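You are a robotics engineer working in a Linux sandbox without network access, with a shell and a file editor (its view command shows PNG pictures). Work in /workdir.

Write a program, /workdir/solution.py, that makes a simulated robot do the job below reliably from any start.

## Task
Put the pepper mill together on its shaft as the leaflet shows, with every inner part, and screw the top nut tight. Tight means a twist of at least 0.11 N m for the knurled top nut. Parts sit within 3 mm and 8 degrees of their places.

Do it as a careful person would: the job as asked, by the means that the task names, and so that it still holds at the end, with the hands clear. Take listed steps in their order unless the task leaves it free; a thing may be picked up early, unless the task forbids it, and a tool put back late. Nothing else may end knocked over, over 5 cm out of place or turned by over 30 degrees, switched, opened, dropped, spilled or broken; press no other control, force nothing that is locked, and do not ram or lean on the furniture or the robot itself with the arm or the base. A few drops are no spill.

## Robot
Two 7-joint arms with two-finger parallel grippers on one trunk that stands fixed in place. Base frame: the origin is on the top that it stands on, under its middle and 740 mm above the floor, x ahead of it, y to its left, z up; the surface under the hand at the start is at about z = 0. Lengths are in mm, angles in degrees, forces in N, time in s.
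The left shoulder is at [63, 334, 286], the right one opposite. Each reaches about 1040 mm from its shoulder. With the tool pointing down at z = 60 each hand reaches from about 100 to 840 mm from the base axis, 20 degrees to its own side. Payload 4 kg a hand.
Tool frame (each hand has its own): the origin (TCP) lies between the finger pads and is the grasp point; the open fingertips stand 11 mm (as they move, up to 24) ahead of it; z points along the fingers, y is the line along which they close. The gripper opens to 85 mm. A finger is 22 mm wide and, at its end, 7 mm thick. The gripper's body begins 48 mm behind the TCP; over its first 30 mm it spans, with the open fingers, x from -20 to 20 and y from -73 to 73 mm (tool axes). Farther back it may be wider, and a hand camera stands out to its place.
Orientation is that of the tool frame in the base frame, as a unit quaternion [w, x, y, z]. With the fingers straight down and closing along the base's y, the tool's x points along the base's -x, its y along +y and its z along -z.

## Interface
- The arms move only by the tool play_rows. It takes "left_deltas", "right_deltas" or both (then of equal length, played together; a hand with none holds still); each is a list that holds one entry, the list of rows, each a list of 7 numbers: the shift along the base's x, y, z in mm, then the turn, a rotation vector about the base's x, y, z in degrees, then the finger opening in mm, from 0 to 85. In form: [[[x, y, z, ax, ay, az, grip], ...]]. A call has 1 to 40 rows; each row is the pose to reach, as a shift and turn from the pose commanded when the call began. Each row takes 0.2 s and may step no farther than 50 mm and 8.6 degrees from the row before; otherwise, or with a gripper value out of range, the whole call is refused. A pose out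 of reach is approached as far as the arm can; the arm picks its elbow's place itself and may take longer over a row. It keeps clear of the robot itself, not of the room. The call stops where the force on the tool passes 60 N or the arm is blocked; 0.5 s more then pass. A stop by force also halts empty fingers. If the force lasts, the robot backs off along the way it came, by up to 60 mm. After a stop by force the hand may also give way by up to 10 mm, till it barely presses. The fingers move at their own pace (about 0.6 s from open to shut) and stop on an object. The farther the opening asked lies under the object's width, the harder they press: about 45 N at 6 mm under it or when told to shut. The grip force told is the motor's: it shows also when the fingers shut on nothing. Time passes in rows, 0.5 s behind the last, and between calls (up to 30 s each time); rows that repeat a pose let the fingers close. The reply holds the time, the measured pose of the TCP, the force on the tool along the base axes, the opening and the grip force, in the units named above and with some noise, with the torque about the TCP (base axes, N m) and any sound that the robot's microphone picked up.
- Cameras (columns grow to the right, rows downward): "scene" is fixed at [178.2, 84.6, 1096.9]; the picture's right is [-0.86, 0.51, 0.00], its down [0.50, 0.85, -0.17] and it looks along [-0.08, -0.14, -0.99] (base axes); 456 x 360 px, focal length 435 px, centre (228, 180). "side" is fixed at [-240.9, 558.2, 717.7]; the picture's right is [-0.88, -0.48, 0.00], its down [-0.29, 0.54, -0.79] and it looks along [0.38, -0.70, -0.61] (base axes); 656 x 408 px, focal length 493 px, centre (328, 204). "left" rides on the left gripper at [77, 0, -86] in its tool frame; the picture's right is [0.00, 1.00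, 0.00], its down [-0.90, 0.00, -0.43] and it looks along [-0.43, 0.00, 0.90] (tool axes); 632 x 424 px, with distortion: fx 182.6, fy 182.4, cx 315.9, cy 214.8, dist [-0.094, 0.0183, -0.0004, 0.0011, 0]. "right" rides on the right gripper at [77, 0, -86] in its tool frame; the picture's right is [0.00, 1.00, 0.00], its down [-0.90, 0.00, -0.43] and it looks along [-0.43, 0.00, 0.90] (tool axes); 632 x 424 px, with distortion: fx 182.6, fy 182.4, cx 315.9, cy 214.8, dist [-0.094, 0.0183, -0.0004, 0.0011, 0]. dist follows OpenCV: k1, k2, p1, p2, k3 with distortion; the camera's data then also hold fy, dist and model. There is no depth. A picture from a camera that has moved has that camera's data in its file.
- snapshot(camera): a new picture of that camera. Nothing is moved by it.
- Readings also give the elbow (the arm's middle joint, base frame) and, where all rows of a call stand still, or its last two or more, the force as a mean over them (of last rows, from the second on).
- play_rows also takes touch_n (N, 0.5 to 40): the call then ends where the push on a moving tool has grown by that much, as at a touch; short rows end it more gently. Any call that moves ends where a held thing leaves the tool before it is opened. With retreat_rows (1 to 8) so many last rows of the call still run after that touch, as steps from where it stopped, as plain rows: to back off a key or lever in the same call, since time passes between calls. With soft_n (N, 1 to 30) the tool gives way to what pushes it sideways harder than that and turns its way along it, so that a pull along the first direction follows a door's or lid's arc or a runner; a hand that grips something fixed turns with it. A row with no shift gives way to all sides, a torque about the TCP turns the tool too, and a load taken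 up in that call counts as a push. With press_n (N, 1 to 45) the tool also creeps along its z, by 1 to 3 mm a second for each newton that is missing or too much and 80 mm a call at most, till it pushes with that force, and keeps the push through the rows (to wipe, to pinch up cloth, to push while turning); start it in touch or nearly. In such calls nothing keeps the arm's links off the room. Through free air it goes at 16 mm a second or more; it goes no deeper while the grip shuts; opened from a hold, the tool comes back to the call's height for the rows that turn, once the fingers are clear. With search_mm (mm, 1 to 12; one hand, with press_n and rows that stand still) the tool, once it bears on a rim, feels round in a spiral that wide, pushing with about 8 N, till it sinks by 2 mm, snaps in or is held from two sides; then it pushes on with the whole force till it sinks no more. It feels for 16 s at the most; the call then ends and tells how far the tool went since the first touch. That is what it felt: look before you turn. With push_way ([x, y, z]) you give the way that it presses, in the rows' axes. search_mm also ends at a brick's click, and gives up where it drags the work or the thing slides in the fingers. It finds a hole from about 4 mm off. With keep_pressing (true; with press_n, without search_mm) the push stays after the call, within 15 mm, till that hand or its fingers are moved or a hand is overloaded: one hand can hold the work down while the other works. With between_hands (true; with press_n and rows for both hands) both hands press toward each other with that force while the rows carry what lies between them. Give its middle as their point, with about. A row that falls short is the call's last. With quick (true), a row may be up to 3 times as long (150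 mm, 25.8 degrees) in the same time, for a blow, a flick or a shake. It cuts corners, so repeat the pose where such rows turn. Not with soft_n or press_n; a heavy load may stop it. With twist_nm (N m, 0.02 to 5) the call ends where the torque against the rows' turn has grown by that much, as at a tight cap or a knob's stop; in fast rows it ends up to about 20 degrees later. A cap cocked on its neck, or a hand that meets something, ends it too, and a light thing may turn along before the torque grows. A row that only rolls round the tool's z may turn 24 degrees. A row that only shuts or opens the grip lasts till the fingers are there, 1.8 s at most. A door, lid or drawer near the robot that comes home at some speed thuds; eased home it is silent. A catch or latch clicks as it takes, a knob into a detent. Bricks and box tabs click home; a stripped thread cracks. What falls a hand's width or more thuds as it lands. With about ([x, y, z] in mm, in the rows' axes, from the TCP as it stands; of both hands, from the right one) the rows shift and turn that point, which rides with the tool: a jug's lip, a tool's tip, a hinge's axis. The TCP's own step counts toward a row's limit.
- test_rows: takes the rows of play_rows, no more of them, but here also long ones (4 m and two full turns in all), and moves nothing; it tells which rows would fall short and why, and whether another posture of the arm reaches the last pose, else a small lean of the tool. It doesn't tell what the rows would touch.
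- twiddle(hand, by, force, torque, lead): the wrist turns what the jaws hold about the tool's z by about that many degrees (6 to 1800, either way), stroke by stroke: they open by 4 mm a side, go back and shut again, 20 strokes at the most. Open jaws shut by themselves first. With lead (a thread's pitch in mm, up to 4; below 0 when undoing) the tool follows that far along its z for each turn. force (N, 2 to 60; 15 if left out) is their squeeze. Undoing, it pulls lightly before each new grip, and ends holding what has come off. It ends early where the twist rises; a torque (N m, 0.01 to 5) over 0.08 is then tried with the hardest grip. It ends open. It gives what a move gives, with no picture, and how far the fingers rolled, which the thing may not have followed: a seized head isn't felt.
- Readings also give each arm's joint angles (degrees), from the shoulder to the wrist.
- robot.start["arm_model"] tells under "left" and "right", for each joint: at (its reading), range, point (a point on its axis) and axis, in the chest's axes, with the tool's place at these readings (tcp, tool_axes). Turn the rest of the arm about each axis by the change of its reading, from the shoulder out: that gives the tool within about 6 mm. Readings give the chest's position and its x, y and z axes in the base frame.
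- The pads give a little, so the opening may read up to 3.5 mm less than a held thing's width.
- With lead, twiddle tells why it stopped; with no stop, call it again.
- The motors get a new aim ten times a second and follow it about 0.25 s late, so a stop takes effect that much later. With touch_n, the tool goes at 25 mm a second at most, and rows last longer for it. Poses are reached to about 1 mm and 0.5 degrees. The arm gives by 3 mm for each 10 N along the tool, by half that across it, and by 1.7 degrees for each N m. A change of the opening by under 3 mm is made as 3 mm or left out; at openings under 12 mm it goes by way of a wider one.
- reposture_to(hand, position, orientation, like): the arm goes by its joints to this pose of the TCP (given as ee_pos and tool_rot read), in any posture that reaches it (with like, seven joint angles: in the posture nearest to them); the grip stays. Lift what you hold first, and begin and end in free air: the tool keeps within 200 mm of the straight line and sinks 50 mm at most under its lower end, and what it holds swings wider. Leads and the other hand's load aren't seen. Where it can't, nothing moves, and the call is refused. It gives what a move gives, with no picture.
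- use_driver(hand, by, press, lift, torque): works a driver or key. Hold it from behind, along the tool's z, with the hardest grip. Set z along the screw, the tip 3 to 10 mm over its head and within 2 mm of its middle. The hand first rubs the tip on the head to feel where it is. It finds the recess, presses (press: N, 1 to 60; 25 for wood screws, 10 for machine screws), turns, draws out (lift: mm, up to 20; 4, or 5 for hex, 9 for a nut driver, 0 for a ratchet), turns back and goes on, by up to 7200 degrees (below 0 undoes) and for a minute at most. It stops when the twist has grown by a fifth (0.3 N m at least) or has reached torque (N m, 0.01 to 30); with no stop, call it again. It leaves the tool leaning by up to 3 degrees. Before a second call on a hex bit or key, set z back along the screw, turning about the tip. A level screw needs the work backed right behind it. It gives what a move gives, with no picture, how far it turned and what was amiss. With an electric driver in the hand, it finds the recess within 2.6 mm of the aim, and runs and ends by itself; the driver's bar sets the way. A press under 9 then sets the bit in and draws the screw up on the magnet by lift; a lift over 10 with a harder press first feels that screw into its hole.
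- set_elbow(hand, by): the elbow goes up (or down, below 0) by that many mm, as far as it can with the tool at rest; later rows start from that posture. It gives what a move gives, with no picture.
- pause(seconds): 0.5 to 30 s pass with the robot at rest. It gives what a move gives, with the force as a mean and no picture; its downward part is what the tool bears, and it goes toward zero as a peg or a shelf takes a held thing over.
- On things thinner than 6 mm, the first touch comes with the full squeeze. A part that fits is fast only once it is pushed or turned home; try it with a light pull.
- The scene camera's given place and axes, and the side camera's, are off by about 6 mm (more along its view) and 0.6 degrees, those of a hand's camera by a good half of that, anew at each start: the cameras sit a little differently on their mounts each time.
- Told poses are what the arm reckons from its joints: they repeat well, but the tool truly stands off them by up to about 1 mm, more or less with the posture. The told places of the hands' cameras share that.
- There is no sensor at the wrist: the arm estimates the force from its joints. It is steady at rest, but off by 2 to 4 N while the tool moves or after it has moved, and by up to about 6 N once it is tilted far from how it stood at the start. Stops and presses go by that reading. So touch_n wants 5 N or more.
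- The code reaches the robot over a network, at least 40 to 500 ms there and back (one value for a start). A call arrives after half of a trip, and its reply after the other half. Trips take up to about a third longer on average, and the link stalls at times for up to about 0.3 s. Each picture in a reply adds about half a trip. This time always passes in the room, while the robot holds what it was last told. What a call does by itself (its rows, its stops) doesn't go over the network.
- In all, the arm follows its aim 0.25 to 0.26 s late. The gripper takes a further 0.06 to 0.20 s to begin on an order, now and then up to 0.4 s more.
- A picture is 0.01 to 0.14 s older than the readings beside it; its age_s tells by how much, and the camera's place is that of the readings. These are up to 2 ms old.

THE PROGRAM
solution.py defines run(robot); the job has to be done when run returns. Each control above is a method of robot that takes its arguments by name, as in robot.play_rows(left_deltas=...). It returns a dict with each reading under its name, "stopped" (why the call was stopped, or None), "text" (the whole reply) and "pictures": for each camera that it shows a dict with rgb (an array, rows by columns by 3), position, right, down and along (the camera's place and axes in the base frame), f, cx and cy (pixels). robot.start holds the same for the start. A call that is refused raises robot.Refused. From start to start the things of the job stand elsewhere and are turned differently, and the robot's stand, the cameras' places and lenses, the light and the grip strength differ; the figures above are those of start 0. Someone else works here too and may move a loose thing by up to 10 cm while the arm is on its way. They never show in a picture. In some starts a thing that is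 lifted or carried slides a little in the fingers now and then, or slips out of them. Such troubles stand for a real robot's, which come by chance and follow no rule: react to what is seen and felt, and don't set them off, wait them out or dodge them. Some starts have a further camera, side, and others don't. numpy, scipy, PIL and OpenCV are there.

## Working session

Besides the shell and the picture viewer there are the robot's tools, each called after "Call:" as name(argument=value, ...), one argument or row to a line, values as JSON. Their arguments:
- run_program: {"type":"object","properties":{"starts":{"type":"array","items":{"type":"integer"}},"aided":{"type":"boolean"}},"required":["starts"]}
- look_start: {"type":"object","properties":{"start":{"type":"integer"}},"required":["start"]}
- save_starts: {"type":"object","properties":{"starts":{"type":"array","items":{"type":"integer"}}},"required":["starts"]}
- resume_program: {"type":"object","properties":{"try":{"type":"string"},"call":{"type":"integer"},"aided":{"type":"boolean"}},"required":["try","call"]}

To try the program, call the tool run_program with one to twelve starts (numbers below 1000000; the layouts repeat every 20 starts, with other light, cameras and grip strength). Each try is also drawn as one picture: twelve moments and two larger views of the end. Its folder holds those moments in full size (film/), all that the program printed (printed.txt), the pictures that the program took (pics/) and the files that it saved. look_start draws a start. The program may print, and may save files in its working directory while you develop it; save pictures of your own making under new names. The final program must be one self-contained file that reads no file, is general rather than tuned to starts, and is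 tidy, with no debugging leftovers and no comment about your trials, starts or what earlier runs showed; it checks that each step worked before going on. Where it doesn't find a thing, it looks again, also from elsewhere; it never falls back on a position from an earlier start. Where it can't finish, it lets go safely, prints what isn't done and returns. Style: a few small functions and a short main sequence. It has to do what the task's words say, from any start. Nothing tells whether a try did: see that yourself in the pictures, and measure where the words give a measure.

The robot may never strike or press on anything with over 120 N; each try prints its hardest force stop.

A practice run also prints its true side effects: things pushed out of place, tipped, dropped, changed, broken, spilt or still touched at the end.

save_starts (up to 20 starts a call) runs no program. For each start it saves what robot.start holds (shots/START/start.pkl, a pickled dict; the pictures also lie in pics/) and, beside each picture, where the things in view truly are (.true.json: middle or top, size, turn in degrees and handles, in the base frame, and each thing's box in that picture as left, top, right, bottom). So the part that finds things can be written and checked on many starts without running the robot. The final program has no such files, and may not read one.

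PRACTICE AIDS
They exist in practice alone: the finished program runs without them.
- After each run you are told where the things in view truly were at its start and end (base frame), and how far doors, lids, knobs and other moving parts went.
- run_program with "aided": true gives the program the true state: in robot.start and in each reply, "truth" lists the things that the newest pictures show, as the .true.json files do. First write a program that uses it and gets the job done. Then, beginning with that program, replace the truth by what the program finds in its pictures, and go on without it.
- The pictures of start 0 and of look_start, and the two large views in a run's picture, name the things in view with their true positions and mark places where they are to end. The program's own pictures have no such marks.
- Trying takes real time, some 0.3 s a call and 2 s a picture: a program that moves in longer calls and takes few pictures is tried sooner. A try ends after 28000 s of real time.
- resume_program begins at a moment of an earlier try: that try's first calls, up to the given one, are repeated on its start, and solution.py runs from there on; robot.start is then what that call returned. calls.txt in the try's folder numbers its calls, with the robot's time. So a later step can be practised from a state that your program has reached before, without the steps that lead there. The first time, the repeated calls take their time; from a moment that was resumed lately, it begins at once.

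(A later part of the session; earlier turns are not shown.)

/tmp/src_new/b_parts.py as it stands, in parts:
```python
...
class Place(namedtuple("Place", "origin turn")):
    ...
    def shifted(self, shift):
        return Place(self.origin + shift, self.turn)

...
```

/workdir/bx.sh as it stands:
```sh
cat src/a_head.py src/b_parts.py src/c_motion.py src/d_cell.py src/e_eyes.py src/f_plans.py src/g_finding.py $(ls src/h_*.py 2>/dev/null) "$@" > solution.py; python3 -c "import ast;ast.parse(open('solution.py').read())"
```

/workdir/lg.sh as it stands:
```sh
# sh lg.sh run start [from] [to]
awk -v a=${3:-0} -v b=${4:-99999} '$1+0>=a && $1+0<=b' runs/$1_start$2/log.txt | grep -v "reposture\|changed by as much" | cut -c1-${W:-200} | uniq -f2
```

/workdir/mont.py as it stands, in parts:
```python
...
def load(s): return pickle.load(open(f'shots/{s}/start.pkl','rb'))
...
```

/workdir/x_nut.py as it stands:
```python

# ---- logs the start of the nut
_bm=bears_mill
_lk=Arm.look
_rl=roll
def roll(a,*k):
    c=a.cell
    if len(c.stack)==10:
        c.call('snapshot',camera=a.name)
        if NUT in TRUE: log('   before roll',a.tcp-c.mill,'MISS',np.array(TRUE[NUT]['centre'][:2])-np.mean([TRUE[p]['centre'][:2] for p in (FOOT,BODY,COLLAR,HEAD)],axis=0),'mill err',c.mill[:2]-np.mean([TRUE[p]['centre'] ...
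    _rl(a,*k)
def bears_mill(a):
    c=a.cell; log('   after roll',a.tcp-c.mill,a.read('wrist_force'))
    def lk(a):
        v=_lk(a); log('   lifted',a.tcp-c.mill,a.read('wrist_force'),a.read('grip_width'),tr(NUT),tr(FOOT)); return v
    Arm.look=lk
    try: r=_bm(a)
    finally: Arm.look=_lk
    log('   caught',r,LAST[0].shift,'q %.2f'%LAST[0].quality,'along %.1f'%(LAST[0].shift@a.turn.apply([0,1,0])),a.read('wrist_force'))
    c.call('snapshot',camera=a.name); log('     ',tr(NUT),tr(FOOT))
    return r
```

Call:
run_program(
  starts=[103],
  aided=true,
)

```text
start 103: the program ran to its end; ended at 983 s after 428 calls; force stops 0; side effects: none; picture: runs/048_start103/film.png
truly, at the start (base frame, mm): pepper mill foot middle [308.0, -213.0, 80.0], turned -57.0 degrees; grinding cone middle [247.0, 93.0, 8.0], turned 99.0 degrees; grinding ring middle [48.0, 187.0, 9.0], turned -152.0 degrees; mill spring middle [94.0, 246.0, 9.0], turned 153.0 degrees; mill body middle [198.0, -133.0, 46.0], turned 170.0 degrees; maple collar middle [153.0, 358.0, 5.0], turned 148.0 degrees; guide bush middle [281.0, -290.0, 9.0], turned -8.0 degrees; drive disc middle [309.0, -85.0, 5.0], turned 24.0 degrees; mill head middle [94.0, -16.0, 20.0], turned -26.0 degrees; brass collet middle [134.0, -282.0, 4.0], turned -128.0 degrees; knurled top nut middle [81.0, -163.0, 9.0], turned 60.0 degrees; leaflet middle [486.0, -48.0, 133.0], turned -97.0 degrees; blackwood handle middle [300.0, -690.0, 40.0], turned 90.0 degrees; purpleheart handle middle [300.0, -780.0, 40.0], turned 90.0 degrees; padauk handle middle [210.0, -690.0, 40.0], turned 90.0 degrees; boxwood handle middle [210.0, -780.0, 40.0], turned 90.0 degrees
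truly, at the end (base frame, mm): pepper mill foot middle [308.0, -213.0, 80.0], turned -57.0 degrees; grinding cone middle [247.0, 93.0, 8.0], turned 99.0 degrees; grinding ring middle [48.0, 187.0, 9.0], turned -152.0 degrees; mill spring middle [94.0, 246.0, 9.0], turned 153.0 degrees; mill body middle [198.0, -133.0, 46.0], turned 170.0 degrees; maple collar middle [153.0, 358.0, 5.0], turned 148.0 degrees; guide bush middle [281.0, -290.0, 9.0], turned -8.0 degrees; drive disc middle [309.0, -85.0, 5.0], turned 24.0 degrees; mill head middle [94.0, -16.0, 20.0], turned -26.0 degrees; brass collet middle [134.0, -282.0, 4.0], turned -128.0 degrees; knurled top nut middle [81.0, -163.0, 9.0], turned 60.0 degrees; leaflet middle [486.0, -48.0, 133.0], turned -97.0 degrees; walnut spindle middle [260.0, 605.0, 57.0], turned 90.0 degrees; walnut spindle middle [260.0, 655.0, 57.0], turned 90.0 degrees; walnut spindle middle [260.0, 555.0, 57.0], turned 90.0 degrees; walnut spindle middle [260.0, 705.0, 57.0], turned 90.0 degrees
[372. -33.   0.]
A 16 rms [0.38 0.34 0.29 0.32] radial rms 0.44 max 0.85
B 16 rms [0.38 0.36 0.35 0.38] radial rms 0.52 max 1.12
C 16 rms [0.22 0.32 0.3  0.41] radial rms 0.51 max 0.90
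D 16 rms [0.34 0.35 0.41 0.33] radial rms 0.53 max 0.86
```

```bash
cd /workdir && cat > x_off.py <<'E'

# ---- the first attempts with the nut miss on purpose
OFFS=[(4.5,0,0),(-1,4.5,0),(6.5,0,0)]
_sn=start_nut
def start_nut(arm,turn):
    if OFFS: arm.load=arm.load._replace(place=arm.load.place.shifted(np.array(OFFS.pop(0),float)))
    return _sn(arm,turn)
E
sh bx.sh x_dev.py xr.py x_nut.py x_off.py
```

```text
(no output)
```

Call:
resume_program(
  try="044_start103",
  call=383,
  aided=true,
)

```text
start 103: the program ran to its end; ended at 1078 s after 98 calls; force stops 0; side effects: none; picture: runs/049_start103/film.png
truly, at the start (base frame, mm): pepper mill foot middle [308.0, -213.0, 80.0], turned -57.0 degrees; grinding cone middle [247.0, 93.0, 8.0], turned 99.0 degrees; grinding ring middle [48.0, 187.0, 9.0], turned -152.0 degrees; mill spring middle [94.0, 246.0, 9.0], turned 153.0 degrees; mill body middle [198.0, -133.0, 46.0], turned 170.0 degrees; maple collar middle [153.0, 358.0, 5.0], turned 148.0 degrees; guide bush middle [281.0, -290.0, 9.0], turned -8.0 degrees; drive disc middle [309.0, -85.0, 5.0], turned 24.0 degrees; mill head middle [94.0, -16.0, 20.0], turned -26.0 degrees; brass collet middle [134.0, -282.0, 4.0], turned -128.0 degrees; knurled top nut middle [81.0, -163.0, 9.0], turned 60.0 degrees; leaflet middle [486.0, -48.0, 133.0], turned -97.0 degrees; blackwood handle middle [300.0, -690.0, 40.0], turned 90.0 degrees; purpleheart handle middle [300.0, -780.0, 40.0], turned 90.0 degrees; padauk handle middle [210.0, -690.0, 40.0], turned 90.0 degrees; boxwood handle middle [210.0, -780.0, 40.0], turned 90.0 degrees
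truly, at the end (base frame, mm): pepper mill foot middle [311.0, -209.0, 80.0], turned -72.0 degrees; grinding cone middle [311.0, -209.0, 18.0], turned 18.0 degrees; grinding ring middle [311.0, -209.0, 19.0], turned 153.0 degrees; mill body middle [311.0, -209.0, 64.0], turned 140.0 degrees; maple collar middle [311.0, -209.0, 99.0], turned 137.0 degrees; guide bush middle [311.0, -209.0, 109.0], turned -8.0 degrees; drive disc middle [311.0, -209.0, 122.0], turned 18.0 degrees; mill head middle [311.0, -209.0, 124.0], turned -41.0 degrees; brass collet middle [311.0, -210.0, 148.0], turned -92.0 degrees; knurled top nut middle [311.0, -209.0, 161.0], turned 64.0 degrees; walnut spindle middle [260.0, 655.0, 57.0], turned 90.0 degrees; walnut spindle middle [260.0, 605.0, 57.0], turned 90.0 degrees; walnut spindle middle [260.0, 705.0, 57.0], turned 90.0 degrees; walnut spindle middle [260.0, 555.0, 57.0], turned 90.0 degrees; padauk handle middle [210.0, -690.0, 40.0], turned 90.0 degrees; acorn finial middle [140.0, 535.0, 12.0], turned 90.0 degrees
The mill is together and its top nut is tight.
```

```bash
cd /workdir; W=250 sh lg.sh 049 103 | grep -v "^ *[0-9.]* c[0-9]* \[" | head -40
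```

```text
 726.4 c0 take nut left score 16 lean 0 at [  80.7 -162.7    0. ] tilt 0 -> fit
 743.2 c6   follow nut moved [ 1.  -0.2] err [0.7 0. ] q 1.98
 745.7 c8   follow nut moved [-0.1  0. ] err [0.5 0. ] q 1.68
 754.2 c14   grasp 21 reads 20.7 43.3 True
 764.9 c20   grasp 21 reads 20.7 42.8 True
 764.9 c20   carry from level 0
 767.3 c21   carry by route
 775.2 c24   follow foot moved [ 0.3 -0.5] err [ 0.3 -1.3] q 2.89
 775.2 c24   in hand: slid 0.1 true-believed [-1.  -0.4 -0.2] [nut true [ 294. -185.  203.] z194 tilt 0 yaw -119]
 780.8 c26   follow foot moved [-0.1  0.1] err [ 0.2 -1.2] q 2.72
 791.5 c31   sink nut [ -0.3  -0.2 159.3] [-0.7 -0.2  0.6] True
 791.5 c32    before roll [ -2.7   3.6 185.1] MISS [-3.2  3. ] mill err [ 0.  -1.3] [nut true [ 306. -208.  168.] z159 tilt 0 yaw -120]
 796.4 c33    after roll [ -1.3   3.4 183.8] [ 0.7 -1.3  6.5]
 801.0 c38    lifted [ -1.    3.7 191.1] [ 0.8 -1.4 -3.5] 20.7 [nut true [ 309. -209.  174.] z165 tilt 1 yaw 90] [foot true [ 310. -209.   87.] z7 tilt 1 yaw -72]
 803.5 c41    lifted [  3.6  12.2 191.1] [ 0.7 -1.2 -3.1] 20.7 [nut true [ 314. -201.  174.] z165 tilt 1 yaw 90] [foot true [ 315. -200.   87.] z7 tilt 1 yaw -72]
 806.0 c42    caught True [ 7. 11.  0.] q 2.16 along 13.1 [ 0.4 -1.1 -2.4]
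 806.0 c43       [nut true [ 309. -209.  167.] z158 tilt 1 yaw 90] [foot true [ 310. -209.   80.] z0 tilt 1 yaw -72]
 821.0 c51   follow foot moved [2.7 1.5] err [ 1.  -1.8] q 2.36
 823.5 c53   follow foot moved [-0.4 -0.1] err [ 0.6 -1.9] q 2.56
 830.3 c58   holder left lean 0.9 score 15 [-3.1  9.2 22.5] [ 1.4 -0.1  0.7]
 832.2 c59   grasp 54.0 reads 53.6 42.0 True
 837.8 c62   follow foot moved [-0.4  1.6] err [ 0.2 -0.3] q 2.29
 845.9 c68   grasp 21 reads 20.7 43.0 True
 915.0 c74   > twiddle ['fingers rolled: 1010.0', 'strokes: 6']
 989.7 c79   > twiddle ['fingers rolled: 890.0', 'strokes: 6']
1035.8 c81   > twiddle ['fingers rolled: 258.0', 'strokes: 5', 'stopped: the twist at the wrist rose to the torque asked for']
1048.2 c83   > twiddle ['fingers rolled: 1.0', 'strokes: 2', 'stopped: the twist at the wrist rose to the torque asked for']
1053.3 c87   felt nut 151.8 seat 152
1060.8 c90 tight True
1078.2 c97 END cpu 4
```

```bash
cd /workdir && sed -i 's/^OFFS=.*/OFFS=[(-6.5,0,0),(0,6,0)]/' x_off.py && sh bx.sh x_dev.py xr.py x_nut.py x_off.py
```

```text
(no output)
```

Call:
resume_program(
  try="044_start103",
  call=383,
  aided=true,
)

```text
start 103: the program ran to its end; ended at 1281 s after 204 calls; force stops 0; side effects: none; picture: runs/050_start103/film.png
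truly, at the start (base frame, mm): pepper mill foot middle [308.0, -213.0, 80.0], turned -57.0 degrees; grinding cone middle [247.0, 93.0, 8.0], turned 99.0 degrees; grinding ring middle [48.0, 187.0, 9.0], turned -152.0 degrees; mill spring middle [94.0, 246.0, 9.0], turned 153.0 degrees; mill body middle [198.0, -133.0, 46.0], turned 170.0 degrees; maple collar middle [153.0, 358.0, 5.0], turned 148.0 degrees; guide bush middle [281.0, -290.0, 9.0], turned -8.0 degrees; drive disc middle [309.0, -85.0, 5.0], turned 24.0 degrees; mill head middle [94.0, -16.0, 20.0], turned -26.0 degrees; brass collet middle [134.0, -282.0, 4.0], turned -128.0 degrees; knurled top nut middle [81.0, -163.0, 9.0], turned 60.0 degrees; leaflet middle [486.0, -48.0, 133.0], turned -97.0 degrees; blackwood handle middle [300.0, -690.0, 40.0], turned 90.0 degrees; purpleheart handle middle [300.0, -780.0, 40.0], turned 90.0 degrees; padauk handle middle [210.0, -690.0, 40.0], turned 90.0 degrees; boxwood handle middle [210.0, -780.0, 40.0], turned 90.0 degrees
truly, at the end (base frame, mm): pepper mill foot middle [312.0, -212.0, 80.0], turned -74.0 degrees; grinding cone middle [312.0, -212.0, 18.0], turned 16.0 degrees; grinding ring middle [312.0, -212.0, 19.0], turned 149.0 degrees; mill body middle [312.0, -212.0, 64.0], turned 137.0 degrees; maple collar middle [312.0, -211.0, 99.0], turned 133.0 degrees; guide bush middle [312.0, -212.0, 109.0], turned -11.0 degrees; drive disc middle [312.0, -212.0, 122.0], turned 16.0 degrees; mill head middle [312.0, -212.0, 124.0], turned -45.0 degrees; brass collet middle [312.0, -212.0, 148.0], turned -101.0 degrees; knurled top nut middle [312.0, -212.0, 161.0], turned -54.0 degrees; walnut spindle middle [260.0, 605.0, 57.0], turned 90.0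 degrees; walnut spindle middle [260.0, 655.0, 57.0], turned 90.0 degrees; walnut spindle middle [260.0, 555.0, 57.0], turned 90.0 degrees; walnut spindle middle [260.0, 705.0, 57.0], turned 90.0 degrees; padauk handle middle [210.0, -690.0, 40.0], turned 90.0 degrees; acorn finial middle [140.0, 535.0, 12.0], turned 90.0 degrees
The mill is together and its top nut is tight.
```

```bash
cd /workdir; W=230 sh lg.sh 050 103 | grep -v "^ *[0-9.]* c[0-9]* \[" | grep -v "follow\|grasp" | head -50; sh bx.sh; timeout 300 python3 -u fake.py 60 | tail -3
```

```text
 726.4 c0 take nut left score 16 lean 0 at [  80.7 -162.7    0. ] tilt 0 -> fit
 764.9 c20   carry from level 0
 767.3 c21   carry by route
 775.2 c24   in hand: slid 0.8 true-believed [-0.  -0.7 -0.9] [nut true [ 294. -186.  203.] z194 tilt 1 yaw -119]
 788.2 c28   sink nut [  0.3  -0.7 159. ] [-0.8 -0.8  0.2] True
 788.2 c29    before roll [  3.5  -6.3 185.5] MISS [ 3.8 -7.8] mill err [ 0.1 -1.3] [nut true [ 313. -219.  168.] z159 tilt 1 yaw -119]
 793.1 c30    after roll [  3.7  -7.1 186.5] [-1.3 -0.3  6.9]
 797.7 c35    lifted [  3.9  -7.7 193.1] [-1.2 -2.2  0.4] 20.7 [nut true [ 313. -220.  176.] z167 tilt 1 yaw 90] [foot true [ 310. -211.   80.] z0 tilt 0 yaw -71]
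 799.0 c37    lifted [  8.5   1.8 193.4] [-0.1 -1.4 -0.8] 20.7 [nut true [ 318. -211.  176.] z167 tilt 1 yaw 90] [foot true [ 310. -211.   80.] z0 tilt 0 yaw -71]
 799.0 c37    caught None [0.6 0.6 0. ] q 2.57 along 0.9 [-0.1 -1.4 -0.8]
 799.0 c38       [nut true [ 318. -211.  176.] z167 tilt 1 yaw 90] [foot true [ 310. -211.   80.] z0 tilt 0 yaw -71]
 799.0 c38 LAY ASIDE
 799.0 c38   carry from level 0
 800.6 c39   carry by route
 815.6 c44 put down nut [245.3  -0.3  -0.5]
 815.6 c44 search ['top nut'] [245.3  -0.3  -0.5]
 838.2 c55 examine nut [240.1  -4.2   0. ] tilt 0 -> (array([239.8,  -5.6,   9. ]), 0, 0) q 1.39 [nut true [240.  -3.   9.] z0 tilt 0 yaw 151]
 838.2 c55 found [('nut', 0, '[nut true [240.  -3.   9.] z0 tilt 0 yaw 151]')]
 838.2 c55 take nut left score 15 lean 0 at [239.8  -5.6   0. ] tilt 0 -> fit
 863.0 c70   carry from level 3
 868.0 c74   in hand: slid 1.9 true-believed [-0.5  0.1 -1.3] [nut true [ 296. -186.  202.] z193 tilt 1 yaw 152]
 884.5 c81   sink nut [  0.7  -0.8 157.8] [-1.3 -1.   0. ] True
 884.5 c82    before roll [  5.9   2.2 185.4] MISS [6. 1.] mill err [ 0.2 -1.4] [nut true [ 316. -210.  168.] z159 tilt 1 yaw 151]
 889.3 c83    after roll [  5.1   1.3 186.2] [-2.2 -3.1  8.2]
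 894.0 c88    lifted [  5.1   1.  193.2] [-0.7 -0.4 -1.2] 20.7 [nut true [ 315. -211.  176.] z167 tilt 0 yaw 2] [foot true [ 309. -211.   80.] z0 tilt 0 yaw -72]
 898.8 c93    lifted [ 10.2  10.4 192.7] [-0.5 -0.6 -1.6] 20.7 [nut true [ 320. -202.  175.] z166 tilt 0 yaw 2] [foot true [ 309. -211.   80.] z0 tilt 0 yaw -72]
 898.8 c93    caught None [-0.6  1.   0. ] q 2.57 along 0.5 [-0.5 -0.6 -1.6]
 898.8 c94       [nut true [ 320. -202.  175.] z166 tilt 0 yaw 2] [foot true [ 309. -211.   80.] z0 tilt 0 yaw -72]
 898.8 c94 LAY ASIDE
 898.8 c94   carry from level 0
 900.4 c95   carry by route
 918.7 c101 put down nut [245.2  -0.4  -1.2]
 918.7 c101 search ['top nut'] [245.2  -0.4  -1.2]
 943.7 c112 examine nut [252.8 -11.1  10.5] tilt 90 -> (array([245. ,  -7.5,   9. ]), 0, 0) q 1.30 [nut true [245.  -6.   9.] z0 tilt 0 yaw 32]
 943.7 c112 found [('nut', 0, '[nut true [245.  -6.   9.] z0 tilt 0 yaw 32]')]
 943.7 c112 take nut right score 15 lean 0 at [245.   -7.5   0. ] tilt 0 -> fit
 976.4 c126   carry from level 2
 981.7 c130   in hand: slid 1.7 true-believed [ 0.5 -0.6 -1.4] [nut true [ 289. -233.  203.] z194 tilt 0 yaw -14]
 998.1 c137   sink nut [  0.2   0.2 156.2] [ 1.2 -0.8  2. ] True
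 998.1 c138    before roll [  0.    0.2 183.6] MISS [-0.2 -0.5] mill err [-0.7 -0.6] [nut true [ 310. -211.  167.] z158 tilt 0 yaw -14]
1003.0 c139    after roll [  0.8  -0.2 183. ] [-0.6  0.6  8. ]
1006.4 c143    lifted [  1.  -0. 190.] [-1.7 -1.3 -2.7] 20.7 [nut true [ 311. -212.  173.] z164 tilt 0 yaw -164] [foot true [ 311. -211.   86.] z7 tilt 0 yaw -74]
1008.9 c146    lifted [ -9.    2.5 190.2] [ 0.4 -0.8 -2.2] 20.7 [nut true [ 301. -209.  174.] z165 tilt 0 yaw -164] [foot true [ 301. -210.   87.] z7 tilt 0 yaw -74]
1011.5 c147    caught True [-8.9  2.8  0. ] q 2.35 along 9.3 [-0.2 -0.1 -1.8]
1011.5 c148       [nut true [ 311. -212.  166.] z158 tilt 0 yaw -164] [foot true [ 311. -212.   80.] z0 tilt 0 yaw -74]
1050.6 c165   holder left lean 0.9 score 16 [-2.   9.4 22.1] [ 2.3 -1.1  0.1]
1130.3 c176   > twiddle ['fingers rolled: 1000.0', 'strokes: 6']
1201.4 c178   > twiddle ['fingers rolled: 900.0', 'strokes: 6']
1230.7 c183   > twiddle ['fingers rolled: 95.0', 'strokes: 3', 'stopped: the twist at the wrist rose to the torque asked for']
1248.8 c188   > twiddle ['fingers rolled: 38.0', 'strokes: 2', 'stopped: the twist at the wrist rose to the torque asked for']
smoke ok
```

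```bash
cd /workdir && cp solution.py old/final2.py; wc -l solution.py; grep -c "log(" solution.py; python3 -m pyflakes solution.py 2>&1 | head
```

```text
1591 solution.py
1
python3.13: No module named pyflakes
```

Call:
run_program(
  starts=[112,113,114,115,116,117,118,119,120,121,122,123],
)

```text
start 112: the program ran to its end; ended at 1775 s after 737 calls; force stops 0; side effects: none; picture: runs/051_start112/film.png
truly, at the start (base frame, mm): pepper mill foot middle [132.0, 139.0, 80.0], turned -31.0 degrees; grinding cone middle [124.0, 215.0, 8.0], turned -98.0 degrees; grinding ring middle [229.0, 150.0, 9.0], turned 170.0 degrees; mill spring middle [324.0, 32.0, 9.0], turned 138.0 degrees; mill body middle [185.0, -278.0, 46.0], turned -82.0 degrees; maple collar middle [274.0, 258.0, 5.0], turned -88.0 degrees; guide bush middle [157.0, -190.0, 9.0], turned 175.0 degrees; drive disc middle [218.0, 47.0, 5.0], turned 17.0 degrees; mill head middle [220.0, -87.0, 20.0], turned 178.0 degrees; brass collet middle [210.0, -8.0, 4.0], turned 39.0 degrees; knurled top nut middle [119.0, 45.0, 9.0], turned 58.0 degrees; leaflet middle [484.0, -28.0, 133.0], turned -93.0 degrees
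truly, at the end (base frame, mm): pepper mill foot middle [132.0, 142.0, 80.0], turned -42.0 degrees; grinding cone middle [132.0, 142.0, 18.0], turned -42.0 degrees; grinding ring middle [132.0, 142.0, 19.0], turned -156.0 degrees; mill spring middle [131.0, 141.0, 35.0], turned 173.0 degrees; mill body middle [132.0, 142.0, 64.0], turned 29.0 degrees; maple collar middle [132.0, 141.0, 99.0], turned -30.0 degrees; guide bush middle [132.0, 142.0, 109.0], turned -170.0 degrees; drive disc middle [133.0, 142.0, 123.0], turned -42.0 degrees; mill head middle [132.0, 141.0, 124.0], turned -79.0 degrees; brass collet middle [132.0, 142.0, 148.0], turned 109.0 degrees; knurled top nut middle [132.0, 142.0, 161.0], turned 143.0 degrees; walnut spindle middle [260.0, 605.0, 57.0], turned 90.0 degrees; walnut spindle middle [260.0, 555.0, 57.0], turned 90.0 degrees; padauk handle middle [210.0, -690.0, 40.0], turned 90.0 degrees; acorn finial middle [140.0, 645.0, 12.0], turned 90.0 degrees; acorn finial middle [70.0, 645.0, 12.0], turned 90.0 degrees
Trouble: the body slipped out of the fingers
Trouble: the body slipped out of the fingers
Trouble: the body has moved
Trouble: the fingers met something at the body
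Trouble: the body is gone from its place
The mill is together and its top nut is tight.

start 113: the program ran to its end; ended at 1149 s after 457 calls; force stops 0; side effects: none; picture: runs/051_start113/film.png
truly, at the start (base frame, mm): pepper mill foot middle [323.0, -95.0, 80.0], turned -57.0 degrees; grinding cone middle [151.0, 35.0, 8.0], turned -175.0 degrees; grinding ring middle [292.0, 38.0, 9.0], turned -46.0 degrees; mill spring middle [347.0, 118.0, 9.0], turned 142.0 degrees; mill body middle [169.0, -93.0, 46.0], turned 125.0 degrees; maple collar middle [160.0, 329.0, 5.0], turned 86.0 degrees; guide bush middle [156.0, 101.0, 9.0], turned 98.0 degrees; drive disc middle [370.0, 176.0, 5.0], turned 121.0 degrees; mill head middle [168.0, 240.0, 20.0], turned 123.0 degrees; brass collet middle [200.0, -182.0, 4.0], turned 46.0 degrees; knurled top nut middle [67.0, -251.0, 9.0], turned -49.0 degrees; leaflet middle [517.0, 12.0, 133.0], turned -93.0 degrees
truly, at the end (base frame, mm): pepper mill foot middle [331.0, -93.0, 80.0], turned -86.0 degrees; grinding cone middle [331.0, -93.0, 18.0], turned -175.0 degrees; grinding ring middle [331.0, -93.0, 19.0], turned -64.0 degrees; mill spring middle [331.0, -93.0, 35.0], turned 57.0 degrees; mill body middle [331.0, -93.0, 64.0], turned 131.0 degrees; maple collar middle [331.0, -93.0, 99.0], turned 17.0 degrees; guide bush middle [331.0, -93.0, 110.0], turned 29.0 degrees; drive disc middle [331.0, -93.0, 123.0], turned 5.0 degrees; mill head middle [331.0, -93.0, 124.0], turned 78.0 degrees; brass collet middle [331.0, -93.0, 148.0], turned 58.0 degrees; knurled top nut middle [331.0, -93.0, 161.0], turned 34.0 degrees; walnut spindle middle [260.0, 605.0, 57.0], turned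 90.0 degrees; walnut spindle middle [260.0, 655.0, 57.0], turned 90.0 degrees; walnut spindle middle [260.0, 555.0, 57.0], turned 90.0 degrees; walnut spindle middle [260.0, 705.0, 57.0], turned 90.0 degrees; padauk handle middle [210.0, -690.0, 40.0], turned 90.0 degrees
The mill is together and its top nut is tight.

start 114: the program ran to its end; ended at 1176 s after 473 calls; force stops 0; side effects: none; picture: runs/051_start114/film.png
truly, at the start (base frame, mm): pepper mill foot middle [95.0, -160.0, 80.0], turned -22.0 degrees; grinding cone middle [315.0, 284.0, 8.0], turned -170.0 degrees; grinding ring middle [220.0, 198.0, 9.0], turned -136.0 degrees; mill spring middle [72.0, -16.0, 9.0], turned 39.0 degrees; mill body middle [387.0, -278.0, 46.0], turned 158.0 degrees; maple collar middle [241.0, 314.0, 5.0], turned -112.0 degrees; guide bush middle [209.0, -253.0, 9.0], turned -23.0 degrees; drive disc middle [189.0, -10.0, 5.0], turned -171.0 degrees; mill head middle [271.0, -59.0, 20.0], turned 106.0 degrees; brass collet middle [308.0, -141.0, 4.0], turned -83.0 degrees; knurled top nut middle [241.0, -136.0, 9.0], turned 11.0 degrees; leaflet middle [508.0, 65.0, 133.0], turned -98.0 degrees; blackwood handle middle [300.0, -690.0, 40.0], turned 90.0 degrees; purpleheart handle middle [300.0, -780.0, 40.0], turned 90.0 degrees; padauk handle middle [210.0, -690.0, 40.0], turned 90.0 degrees; boxwood handle middle [210.0, -780.0, 40.0], turned 90.0 degrees
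truly, at the end (base frame, mm): pepper mill foot middle [246.0, 77.0, 80.0], turned 38.0 degrees; grinding cone middle [246.0, 77.0, 18.0], turned 128.0 degrees; grinding ring middle [245.0, 77.0, 19.0], turned -44.0 degrees; mill spring middle [246.0, 77.0, 35.0], turned 88.0 degrees; mill body middle [246.0, 77.0, 64.0], turned -20.0 degrees; maple collar middle [245.0, 77.0, 99.0], turned -24.0 degrees; guide bush middle [246.0, 78.0, 109.0], turned 54.0 degrees; drive disc middle [246.0, 77.0, 122.0], turned -140.0 degrees; mill head middle [245.0, 77.0, 124.0], turned 94.0 degrees; brass collet middle [245.0, 77.0, 148.0], turned -62.0 degrees; knurled top nut middle [246.0, 77.0, 161.0], turned 94.0 degrees; walnut spindle middle [260.0, 605.0, 57.0], turned 90.0 degrees; walnut spindle middle [260.0, 555.0, 57.0], turned 90.0 degrees; padauk handle middle [210.0, -690.0, 40.0], turned 90.0 degrees; boxwood handle middle [210.0, -780.0, 40.0], turned 90.0 degrees; drilled spindle block middle [260.0, 630.0, 10.0], turned -90.0 degrees
The mill is together and its top nut is tight.

start 115: the program ran to its end; ended at 1188 s after 456 calls; force stops 0; side effects: none; picture: runs/051_start115/film.png
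truly, at the start (base frame, mm): pepper mill foot middle [211.0, 62.0, 80.0], turned -105.0 degrees; grinding cone middle [272.0, -1.0, 8.0], turned 10.0 degrees; grinding ring middle [310.0, -244.0, 9.0], turned -118.0 degrees; mill spring middle [292.0, -36.0, 9.0], turned -7.0 degrees; mill body middle [140.0, -93.0, 46.0], turned -92.0 degrees; maple collar middle [29.0, 101.0, 5.0], turned -178.0 degrees; guide bush middle [204.0, -118.0, 9.0], turned 81.0 degrees; drive disc middle [75.0, 42.0, 5.0], turned 12.0 degrees; mill head middle [175.0, 302.0, 20.0], turned -44.0 degrees; brass collet middle [-14.0, -161.0, 4.0], turned 65.0 degrees; knurled top nut middle [162.0, -224.0, 9.0], turned 23.0 degrees; leaflet middle [480.0, 141.0, 133.0], turned -84.0 degrees
truly, at the end (base frame, mm): pepper mill foot middle [213.0, 60.0, 80.0], turned -165.0 degrees; grinding cone middle [213.0, 60.0, 18.0], turned 15.0 degrees; grinding ring middle [213.0, 60.0, 19.0], turned -75.0 degrees; mill spring middle [213.0, 60.0, 35.0], turned 55.0 degrees; mill body middle [213.0, 61.0, 64.0], turned -78.0 degrees; maple collar middle [213.0, 61.0, 99.0], turned 120.0 degrees; guide bush middle [213.0, 60.0, 109.0], turned 93.0 degrees; drive disc middle [213.0, 60.0, 123.0], turned -75.0 degrees; mill head middle [213.0, 60.0, 124.0], turned -31.0 degrees; brass collet middle [213.0, 61.0, 148.0], turned 151.0 degrees; knurled top nut middle [213.0, 60.0, 161.0], turned 76.0 degrees; padauk handle middle [210.0, -690.0, 40.0], turned 90.0 degrees; boxwood handle middle [210.0, -780.0, 40.0], turned 90.0 degrees; drilled spindle block middle [260.0, 630.0, 10.0], turned -90.0 degrees; blackwood handle middle [300.0, -690.0, 40.0], turned 90.0 degrees
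The mill is together and its top nut is tight.

start 116: the program ran to its end; ended at 2990 s after 1009 calls; force stops 0; side effects: mill cone on the floor; picture: runs/051_start116/film.png
truly, at the start (base frame, mm): pepper mill foot middle [163.0, 3.0, 80.0], turned -48.0 degrees; grinding cone middle [-76.0, 37.0, 8.0], turned -169.0 degrees; grinding ring middle [-6.0, 247.0, 9.0], turned 30.0 degrees; mill spring middle [20.0, 158.0, 9.0], turned 150.0 degrees; mill body middle [236.0, 259.0, 46.0], turned 34.0 degrees; maple collar middle [109.0, -166.0, 5.0], turned -134.0 degrees; guide bush middle [172.0, 158.0, 9.0], turned -108.0 degrees; drive disc middle [-58.0, 97.0, 5.0], turned -92.0 degrees; mill head middle [24.0, 90.0, 20.0], turned -171.0 degrees; brass collet middle [214.0, 352.0, 4.0], turned -155.0 degrees; knurled top nut middle [163.0, 328.0, 9.0], turned 13.0 degrees
truly, at the end (base frame, mm): pepper mill foot middle [163.0, 3.0, 80.0], turned -48.0 degrees; grinding cone middle [738.0, 285.0, -732.0], turned -82.0 degrees; grinding ring middle [169.0, -91.0, 9.0], turned 15.0 degrees; mill spring middle [20.0, 158.0, 9.0], turned 150.0 degrees; mill body middle [236.0, 259.0, 46.0], turned 34.0 degrees; maple collar middle [109.0, -166.0, 5.0], turned -134.0 degrees; guide bush middle [172.0, 158.0, 9.0], turned -108.0 degrees; drive disc middle [-58.0, 97.0, 5.0], turned -92.0 degrees; mill head middle [24.0, 90.0, 20.0], turned -171.0 degrees; brass collet middle [214.0, 352.0, 4.0], turned -155.0 degrees; knurled top nut middle [163.0, 328.0, 9.0], turned 13.0 degrees; walnut spindle middle [-10.0, -555.0, 57.0], turned -90.0 degrees; walnut spindle middle [-10.0, -505.0, 57.0], turned -90.0 degrees; basket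 dish middle [60.0, -715.0, 9.0], turned 90.0 degrees; walnut spindle middle [-10.0, -455.0, 57.0], turned -90.0 degrees; acorn finial middle [110.0, -495.0, 12.0], turned -90.0 degrees
Trouble: the grinding cone slipped out of the fingers
Trouble: the grinding cone lies where no hand can take it
Trouble: the grinding cone lies where no hand can take it
Trouble: the grinding cone lies where no hand can take it
Trouble: the left arm found no way through
Trouble: the left arm found no way through
Trouble: the grinding cone lies where no hand can take it
Trouble: the grinding cone lies where no hand can take it
Trouble: the grinding cone lies where no hand can take it
Trouble: the grinding cone lies where no hand can take it
Trouble: the grinding cone lies where no hand can take it
Trouble: the grinding cone lies where no hand can take it
Trouble: the grinding cone lies where no hand can take it
Trouble: not found: grinding cone
Not done: fitting the grinding cone, fitting the grinding ring, fitting the spring, fitting the body, fitting the collar, fitting the guide bush, fitting the drive disc, fitting the head, fitting the collet, screwing the top nut tight

start 117: the program ran to its end; ended at 1085 s after 462 calls; force stops 0; side effects: none; picture: runs/051_start117/film.png
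truly, at the start (base frame, mm): pepper mill foot middle [199.0, -306.0, 80.0], turned 138.0 degrees; grinding cone middle [321.0, 9.0, 8.0], turned 27.0 degrees; grinding ring middle [193.0, -197.0, 9.0], turned 41.0 degrees; mill spring middle [185.0, -75.0, 9.0], turned -75.0 degrees; mill body middle [354.0, -316.0, 46.0], turned -166.0 degrees; maple collar middle [113.0, 227.0, 5.0], turned 160.0 degrees; guide bush middle [273.0, -117.0, 9.0], turned 6.0 degrees; drive disc middle [135.0, -71.0, 5.0], turned -121.0 degrees; mill head middle [285.0, 130.0, 20.0], turned -103.0 degrees; brass collet middle [28.0, -179.0, 4.0], turned 157.0 degrees; knurled top nut middle [159.0, -5.0, 9.0], turned 147.0 degrees; leaflet middle [501.0, -28.0, 133.0], turned -80.0 degrees; blackwood handle middle [300.0, -790.0, 40.0], turned 90.0 degrees; padauk handle middle [210.0, -790.0, 40.0], turned 90.0 degrees; purpleheart handle middle [300.0, -880.0, 40.0], turned 90.0 degrees; boxwood handle middle [210.0, -880.0, 40.0], turned 90.0 degrees
truly, at the end (base frame, mm): pepper mill foot middle [246.0, -1.0, 80.0], turned 83.0 degrees; grinding cone middle [247.0, -2.0, 18.0], turned -7.0 degrees; grinding ring middle [246.0, -2.0, 19.0], turned 40.0 degrees; mill spring middle [247.0, -1.0, 35.0], turned -30.0 degrees; mill body middle [247.0, -2.0, 64.0], turned -137.0 degrees; maple collar middle [246.0, -2.0, 99.0], turned -170.0 degrees; guide bush middle [247.0, -2.0, 109.0], turned 19.0 degrees; drive disc middle [246.0, -1.0, 122.0], turned -10.0 degrees; mill head middle [247.0, -2.0, 124.0], turned -88.0 degrees; brass collet middle [247.0, -2.0, 148.0], turned -146.0 degrees; knurled top nut middle [246.0, -1.0, 161.0], turned -145.0 degrees; walnut spindle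 middle [260.0, 555.0, 57.0], turned 90.0 degrees; walnut spindle middle [260.0, 505.0, 57.0], turned 90.0 degrees; padauk handle middle [210.0, -790.0, 40.0], turned 90.0 degrees; walnut spindle middle [260.0, 455.0, 57.0], turned 90.0 degrees; drilled spindle block middle [260.0, 530.0, 10.0], turned -90.0 degrees
The mill is together and its top nut is tight.

start 118: the program ran to its end; ended at 1156 s after 467 calls; force stops 0; side effects: none; picture: runs/051_start118/film.png
truly, at the start (base frame, mm): pepper mill foot middle [265.0, 93.0, 80.0], turned 82.0 degrees; grinding cone middle [183.0, 147.0, 8.0], turned 149.0 degrees; grinding ring middle [195.0, 20.0, 9.0], turned -147.0 degrees; mill spring middle [237.0, 159.0, 9.0], turned -163.0 degrees; mill body middle [127.0, -62.0, 46.0], turned 135.0 degrees; maple collar middle [96.0, 192.0, 5.0], turned 153.0 degrees; guide bush middle [176.0, -280.0, 9.0], turned 117.0 degrees; drive disc middle [415.0, 246.0, 5.0], turned -41.0 degrees; mill head middle [227.0, 373.0, 20.0], turned -98.0 degrees; brass collet middle [298.0, -61.0, 4.0], turned -167.0 degrees; knurled top nut middle [108.0, -234.0, 9.0], turned 0.0 degrees; leaflet middle [476.0, -109.0, 133.0], turned -78.0 degrees; walnut spindle middle [260.0, 555.0, 57.0], turned 90.0 degrees
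truly, at the end (base frame, mm): pepper mill foot middle [263.0, 95.0, 80.0], turned 68.0 degrees; grinding cone middle [263.0, 95.0, 18.0], turned 68.0 degrees; grinding ring middle [263.0, 95.0, 19.0], turned -115.0 degrees; mill body middle [263.0, 95.0, 64.0], turned 66.0 degrees; maple collar middle [263.0, 95.0, 99.0], turned 143.0 degrees; guide bush middle [263.0, 95.0, 110.0], turned 140.0 degrees; drive disc middle [263.0, 95.0, 123.0], turned -108.0 degrees; mill head middle [263.0, 95.0, 124.0], turned -131.0 degrees; brass collet middle [263.0, 95.0, 148.0], turned -147.0 degrees; knurled top nut middle [263.0, 95.0, 161.0], turned -1.0 degrees; walnut spindle middle [260.0, 605.0, 57.0], turned 90.0 degrees; walnut spindle middle [260.0, 655.0, 57.0], turned 90.0 degrees; walnut spindle middle [260.0, 555.0, 57.0], turned 90.0 degrees; walnut spindle middle [260.0, 705.0, 57.0], turned 90.0 degrees; padauk handle middle [210.0, -690.0, 40.0], turned 90.0 degrees; acorn finial middle [140.0, 645.0, 12.0], turned 90.0 degrees
The mill is together and its top nut is tight.

start 119: the program ran to its end; ended at 1996 s after 956 calls; force stops 0; side effects: none; picture: runs/051_start119/film.png
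truly, at the start (base frame, mm): pepper mill foot middle [246.0, 61.0, 80.0], turned -81.0 degrees; grinding cone middle [89.0, 14.0, 8.0], turned 100.0 degrees; grinding ring middle [110.0, -155.0, 9.0], turned 42.0 degrees; mill spring middle [304.0, -49.0, 9.0], turned -55.0 degrees; mill body middle [53.0, -229.0, 46.0], turned 155.0 degrees; maple collar middle [164.0, -15.0, 5.0], turned -123.0 degrees; guide bush middle [147.0, -289.0, 9.0], turned -147.0 degrees; drive disc middle [119.0, 138.0, 5.0], turned -16.0 degrees; mill head middle [278.0, 196.0, 20.0], turned -143.0 degrees; brass collet middle [257.0, -21.0, 4.0], turned 66.0 degrees; knurled top nut middle [195.0, -351.0, 9.0], turned -11.0 degrees; leaflet middle [501.0, -52.0, 133.0], turned -93.0 degrees; blackwood handle middle [300.0, -690.0, 40.0], turned 90.0 degrees; purpleheart handle middle [300.0, -780.0, 40.0], turned 90.0 degrees; padauk handle middle [210.0, -690.0, 40.0], turned 90.0 degrees; boxwood handle middle [210.0, -780.0, 40.0], turned 90.0 degrees
truly, at the end (base frame, mm): pepper mill foot middle [247.0, 67.0, 80.0], turned -102.0 degrees; grinding cone middle [247.0, 67.0, 18.0], turned 79.0 degrees; grinding ring middle [247.0, 67.0, 19.0], turned 33.0 degrees; mill spring middle [248.0, 66.0, 35.0], turned -70.0 degrees; mill body middle [247.0, 67.0, 64.0], turned 113.0 degrees; maple collar middle [247.0, 67.0, 99.0], turned -107.0 degrees; guide bush middle [247.0, 67.0, 110.0], turned -138.0 degrees; drive disc middle [247.0, 67.0, 123.0], turned -102.0 degrees; mill head middle [248.0, 67.0, 124.0], turned -180.0 degrees; brass collet middle [247.0, 67.0, 148.0], turned 75.0 degrees; knurled top nut middle [230.0, -30.0, 11.0], turned -150.0 degrees; walnut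 spindle middle [260.0, 605.0, 57.0], turned 90.0 degrees; walnut spindle middle [260.0, 655.0, 57.0], turned 90.0 degrees; walnut spindle middle [260.0, 555.0, 57.0], turned 90.0 degrees; walnut spindle middle [260.0, 705.0, 57.0], turned 90.0 degrees; padauk handle middle [210.0, -690.0, 40.0], turned 90.0 degrees
Trouble: the grinding cone is gone from its place
Trouble: the top nut slipped out of the fingers
Not done: screwing the top nut tight

start 120: the program ran to its end; ended at 1147 s after 510 calls; force stops 0; side effects: none; picture: runs/051_start120/film.png
truly, at the start (base frame, mm): pepper mill foot middle [243.0, -260.0, 80.0], turned -90.0 degrees; grinding cone middle [107.0, 21.0, 8.0], turned 156.0 degrees; grinding ring middle [193.0, -100.0, 9.0], turned -100.0 degrees; mill body middle [222.0, -375.0, 46.0], turned 61.0 degrees; maple collar middle [154.0, 308.0, 5.0], turned -35.0 degrees; guide bush middle [105.0, -116.0, 9.0], turned -85.0 degrees; drive disc middle [274.0, 2.0, 5.0], turned 84.0 degrees; mill head middle [86.0, 164.0, 20.0], turned -23.0 degrees; brass collet middle [152.0, -41.0, 4.0], turned -122.0 degrees; knurled top nut middle [270.0, -123.0, 9.0], turned 84.0 degrees; leaflet middle [459.0, -82.0, 133.0], turned -84.0 degrees; blackwood handle middle [300.0, -790.0, 40.0], turned 90.0 degrees; padauk handle middle [210.0, -790.0, 40.0], turned 90.0 degrees; purpleheart handle middle [300.0, -880.0, 40.0], turned 90.0 degrees; boxwood handle middle [210.0, -880.0, 40.0], turned 90.0 degrees
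truly, at the end (base frame, mm): pepper mill foot middle [247.0, -266.0, 80.0], turned -99.0 degrees; grinding cone middle [247.0, -266.0, 18.0], turned -97.0 degrees; grinding ring middle [247.0, -265.0, 19.0], turned -103.0 degrees; mill body middle [246.0, -266.0, 64.0], turned 21.0 degrees; maple collar middle [247.0, -265.0, 99.0], turned 79.0 degrees; guide bush middle [246.0, -266.0, 109.0], turned -105.0 degrees; drive disc middle [247.0, -266.0, 123.0], turned -9.0 degrees; mill head middle [247.0, -266.0, 124.0], turned 70.0 degrees; brass collet middle [247.0, -266.0, 148.0], turned -153.0 degrees; knurled top nut middle [247.0, -266.0, 161.0], turned 89.0 degrees; walnut spindle middle [260.0, 505.0, 57.0], turned 90.0 degrees; acorn finial middle [140.0, 545.0, 12.0], turned 90.0 degrees; acorn finial middle [140.0, 490.0, 12.0], turned 90.0 degrees; padauk handle middle [210.0, -790.0, 40.0], turned 90.0 degrees; walnut spindle middle [260.0, 455.0, 57.0], turned 90.0 degrees; drilled spindle block middle [260.0, 530.0, 10.0], turned -90.0 degrees
Trouble: the guide bush is gone from its place
The mill is together and its top nut is tight.

start 121: the program ran to its end; ended at 1367 s after 534 calls; force stops 0; side effects: none; picture: runs/051_start121/film.png
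truly, at the start (base frame, mm): pepper mill foot middle [136.0, -156.0, 80.0], turned -70.0 degrees; grinding cone middle [40.0, 152.0, 8.0], turned -141.0 degrees; grinding ring middle [155.0, 21.0, 9.0], turned 18.0 degrees; mill spring middle [238.0, 249.0, 9.0], turned 76.0 degrees; mill body middle [118.0, -48.0, 46.0], turned -168.0 degrees; maple collar middle [241.0, -102.0, 5.0], turned -126.0 degrees; guide bush middle [137.0, -253.0, 9.0], turned 28.0 degrees; drive disc middle [317.0, 221.0, 5.0], turned 111.0 degrees; mill head middle [225.0, 60.0, 20.0], turned -101.0 degrees; brass collet middle [126.0, 102.0, 4.0], turned 82.0 degrees; knurled top nut middle [254.0, -229.0, 9.0], turned 105.0 degrees; leaflet middle [485.0, 58.0, 133.0], turned -88.0 degrees; blackwood handle middle [300.0, -690.0, 40.0], turned 90.0 degrees; padauk handle middle [210.0, -690.0, 40.0], turned 90.0 degrees; purpleheart handle middle [300.0, -780.0, 40.0], turned 90.0 degrees
truly, at the end (base frame, mm): pepper mill foot middle [135.0, -158.0, 80.0], turned -82.0 degrees; grinding cone middle [135.0, -158.0, 18.0], turned -172.0 degrees; grinding ring middle [135.0, -159.0, 19.0], turned -64.0 degrees; mill spring middle [134.0, -158.0, 35.0], turned -58.0 degrees; mill body middle [135.0, -158.0, 64.0], turned -133.0 degrees; maple collar middle [135.0, -158.0, 99.0], turned -137.0 degrees; guide bush middle [135.0, -159.0, 109.0], turned 4.0 degrees; drive disc middle [135.0, -158.0, 122.0], turned -169.0 degrees; mill head middle [135.0, -158.0, 124.0], turned -133.0 degrees; brass collet middle [135.0, -158.0, 148.0], turned 32.0 degrees; knurled top nut middle [135.0, -158.0, 161.0], turned -114.0 degrees; padauk handle middle [210.0, -690.0, 40.0], turned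 90.0 degrees; boxwood handle middle [210.0, -780.0, 40.0], turned 90.0 degrees; blackwood handle middle [300.0, -690.0, 40.0], turned 90.0 degrees
Trouble: the drive disc is gone from its place
The mill is together and its top nut is tight.

start 122: the program ran to its end; ended at 1158 s after 524 calls; force stops 0; side effects: none; picture: runs/051_start122/film.png
truly, at the start (base frame, mm): pepper mill foot middle [104.0, 219.0, 80.0], turned 80.0 degrees; grinding cone middle [197.0, -30.0, 8.0], turned -94.0 degrees; grinding ring middle [169.0, -221.0, 9.0], turned 15.0 degrees; mill spring middle [251.0, 210.0, 9.0], turned 133.0 degrees; mill body middle [271.0, -93.0, 46.0], turned 87.0 degrees; maple collar middle [206.0, 107.0, 5.0], turned 121.0 degrees; guide bush middle [208.0, -85.0, 9.0], turned 72.0 degrees; drive disc middle [84.0, 131.0, 5.0], turned -30.0 degrees; mill head middle [269.0, 377.0, 20.0], turned -148.0 degrees; brass collet middle [116.0, -263.0, 4.0], turned -61.0 degrees; knurled top nut middle [212.0, -305.0, 9.0], turned -2.0 degrees; leaflet middle [451.0, 15.0, 133.0], turned -79.0 degrees; walnut spindle middle [260.0, 555.0, 57.0], turned 90.0 degrees
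truly, at the end (base frame, mm): pepper mill foot middle [220.0, 32.0, 80.0], turned 43.0 degrees; grinding cone middle [220.0, 32.0, 18.0], turned -137.0 degrees; grinding ring middle [220.0, 32.0, 19.0], turned 43.0 degrees; mill spring middle [221.0, 32.0, 35.0], turned 121.0 degrees; mill body middle [220.0, 32.0, 64.0], turned 103.0 degrees; maple collar middle [220.0, 33.0, 99.0], turned -11.0 degrees; guide bush middle [220.0, 32.0, 109.0], turned 102.0 degrees; drive disc middle [220.0, 32.0, 122.0], turned -137.0 degrees; mill head middle [220.0, 32.0, 124.0], turned -59.0 degrees; brass collet middle [220.0, 32.0, 148.0], turned -104.0 degrees; knurled top nut middle [220.0, 32.0, 161.0], turned 51.0 degrees; walnut spindle middle [260.0, 555.0, 57.0], turned 90.0 degrees; padauk handle middle [210.0, -690.0, 40.0], turned 90.0 degrees; acorn finial middle [70.0, 590.0, 12.0], turned 90.0 degrees; boxwood handle middle [210.0, -780.0, 40.0], turned 90.0 degrees; drilled spindle block middle [260.0, 630.0, 10.0], turned -90.0 degrees
Trouble: the spring is not between the fingers
The mill is together and its top nut is tight.

start 123: the program ran to its end; ended at 1177 s after 510 calls; force stops 0; side effects: none; picture: runs/051_start123/film.png
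truly, at the start (base frame, mm): pepper mill foot middle [308.0, -213.0, 80.0], turned -57.0 degrees; grinding cone middle [247.0, 93.0, 8.0], turned 99.0 degrees; grinding ring middle [48.0, 187.0, 9.0], turned -153.0 degrees; mill spring middle [94.0, 246.0, 9.0], turned 153.0 degrees; mill body middle [198.0, -134.0, 46.0], turned 170.0 degrees; maple collar middle [153.0, 358.0, 5.0], turned 148.0 degrees; guide bush middle [281.0, -290.0, 9.0], turned -8.0 degrees; drive disc middle [309.0, -85.0, 5.0], turned 24.0 degrees; mill head middle [94.0, -16.0, 20.0], turned -26.0 degrees; brass collet middle [134.0, -282.0, 4.0], turned -128.0 degrees; knurled top nut middle [81.0, -163.0, 9.0], turned 60.0 degrees; leaflet middle [486.0, -48.0, 133.0], turned -97.0 degrees; blackwood handle middle [300.0, -690.0, 40.0], turned 90.0 degrees; padauk handle middle [210.0, -690.0, 40.0], turned 90.0 degrees; purpleheart handle middle [300.0, -780.0, 40.0], turned 90.0 degrees
truly, at the end (base frame, mm): pepper mill foot middle [304.0, -214.0, 80.0], turned -67.0 degrees; grinding cone middle [304.0, -214.0, 18.0], turned -158.0 degrees; grinding ring middle [304.0, -214.0, 19.0], turned 135.0 degrees; mill spring middle [304.0, -214.0, 35.0], turned 124.0 degrees; mill body middle [304.0, -214.0, 64.0], turned 130.0 degrees; maple collar middle [303.0, -214.0, 99.0], turned 109.0 degrees; guide bush middle [304.0, -214.0, 109.0], turned -18.0 degrees; drive disc middle [304.0, -214.0, 122.0], turned -68.0 degrees; mill head middle [304.0, -214.0, 124.0], turned -133.0 degrees; brass collet middle [304.0, -214.0, 148.0], turned -104.0 degrees; knurled top nut middle [304.0, -214.0, 161.0], turned -174.0 degrees; walnut spindle middle [260.0, 655.0, 57.0], turned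 90.0 degrees; walnut spindle middle [260.0, 605.0, 57.0], turned 90.0 degrees; walnut spindle middle [260.0, 705.0, 57.0], turned 90.0 degrees; walnut spindle middle [260.0, 555.0, 57.0], turned 90.0 degrees; padauk handle middle [210.0, -690.0, 40.0], turned 90.0 degrees
Trouble: the head is gone from its place
The mill is together and its top nut is tight.
```

```bash
cd /workdir; ls runs/051_start119 runs/051_start119/pics | head -20; ls runs/051_start119/pics | wc -l; sed -n '440,520p' runs/051_start119/calls.txt | cut -c1-150
```

```text
runs/051_start119:
calls.txt
film
film.png
pics
printed.txt
solution.py

runs/051_start119/pics:
000_left.json
000_left.png
000_right.json
000_right.png
000_scene.json
000_scene.png
000_side.json
000_side.png
008_scene.json
008_scene.png
012_left.json
352
440 919.5 s play_rows
441 920.8 s play_rows
442 921.0 s snapshot
443 923.6 s play_rows
444 923.9 s snapshot
445 925.5 s play_rows
446 926.8 s play_rows
447 928.1 s play_rows
448 929.5 s play_rows
449 931.4 s play_rows
450 933.5 s play_rows
451 935.3 s play_rows
452 939.0 s play_rows
453 940.3 s play_rows
454 941.6 s play_rows
455 942.9 s play_rows
456 945.0 s play_rows
457 946.4 s play_rows
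458 949.9 s play_rows
459 951.2 s play_rows
460 951.5 s snapshot
461 957.2 s play_rows
462 957.4 s snapshot
463 963.0 s play_rows
464 964.4 s play_rows
465 965.7 s play_rows
466 967.0 s play_rows
467 968.5 s play_rows
468 973.4 s play_rows
469 974.7 s play_rows
470 976.0 s play_rows
471 977.3 s play_rows
472 978.6 s play_rows
473 978.8 s snapshot
474 980.3 s play_rows
475 981.6 s play_rows
476 983.0 s play_rows
477 984.3 s play_rows
478 984.5 s snapshot
479 986.2 s play_rows
480 989.8 s play_rows
481 991.7 s play_rows
482 996.1 s play_rows
483 997.8 s play_rows
484 1000.5 s play_rows
485 1002.3 s play_rows
486 1002.5 s snapshot
487 1004.6 s play_rows
488 1004.9 s snapshot
489 1016.4 s play_rows
490 1018.9 s play_rows
491 1019.1 s snapshot
492 1021.6 s play_rows
493 1022.9 s play_rows
494 1025.5 s play_rows
495 1025.7 s snapshot
496 1029.0 s play_rows
497 1033.2 s play_rows
498 1034.5 s play_rows
499 1034.7 s snapshot
500 1037.2 s play_rows
501 1037.4 s snapshot
502 1039.0 s play_rows
503 1040.3 s play_rows
504 1041.6 s play_rows
505 1042.9 s play_rows
506 1044.9 s play_rows
507 1047.0 s play_rows
508 1049.0 s play_rows
509 1052.7 s play_rows
510 1054.8 s play_rows
511 1057.5 s play_rows
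512 1062.0 s play_rows
513 1063.3 s play_rows
514 1063.5 s snapshot
515 1069.2 s play_rows
516 1069.4 s snapshot
517 1075.1 s play_rows
518 1076.4 s play_rows
519 1077.7 s play_rows
520 1079.0 s play_rows
```

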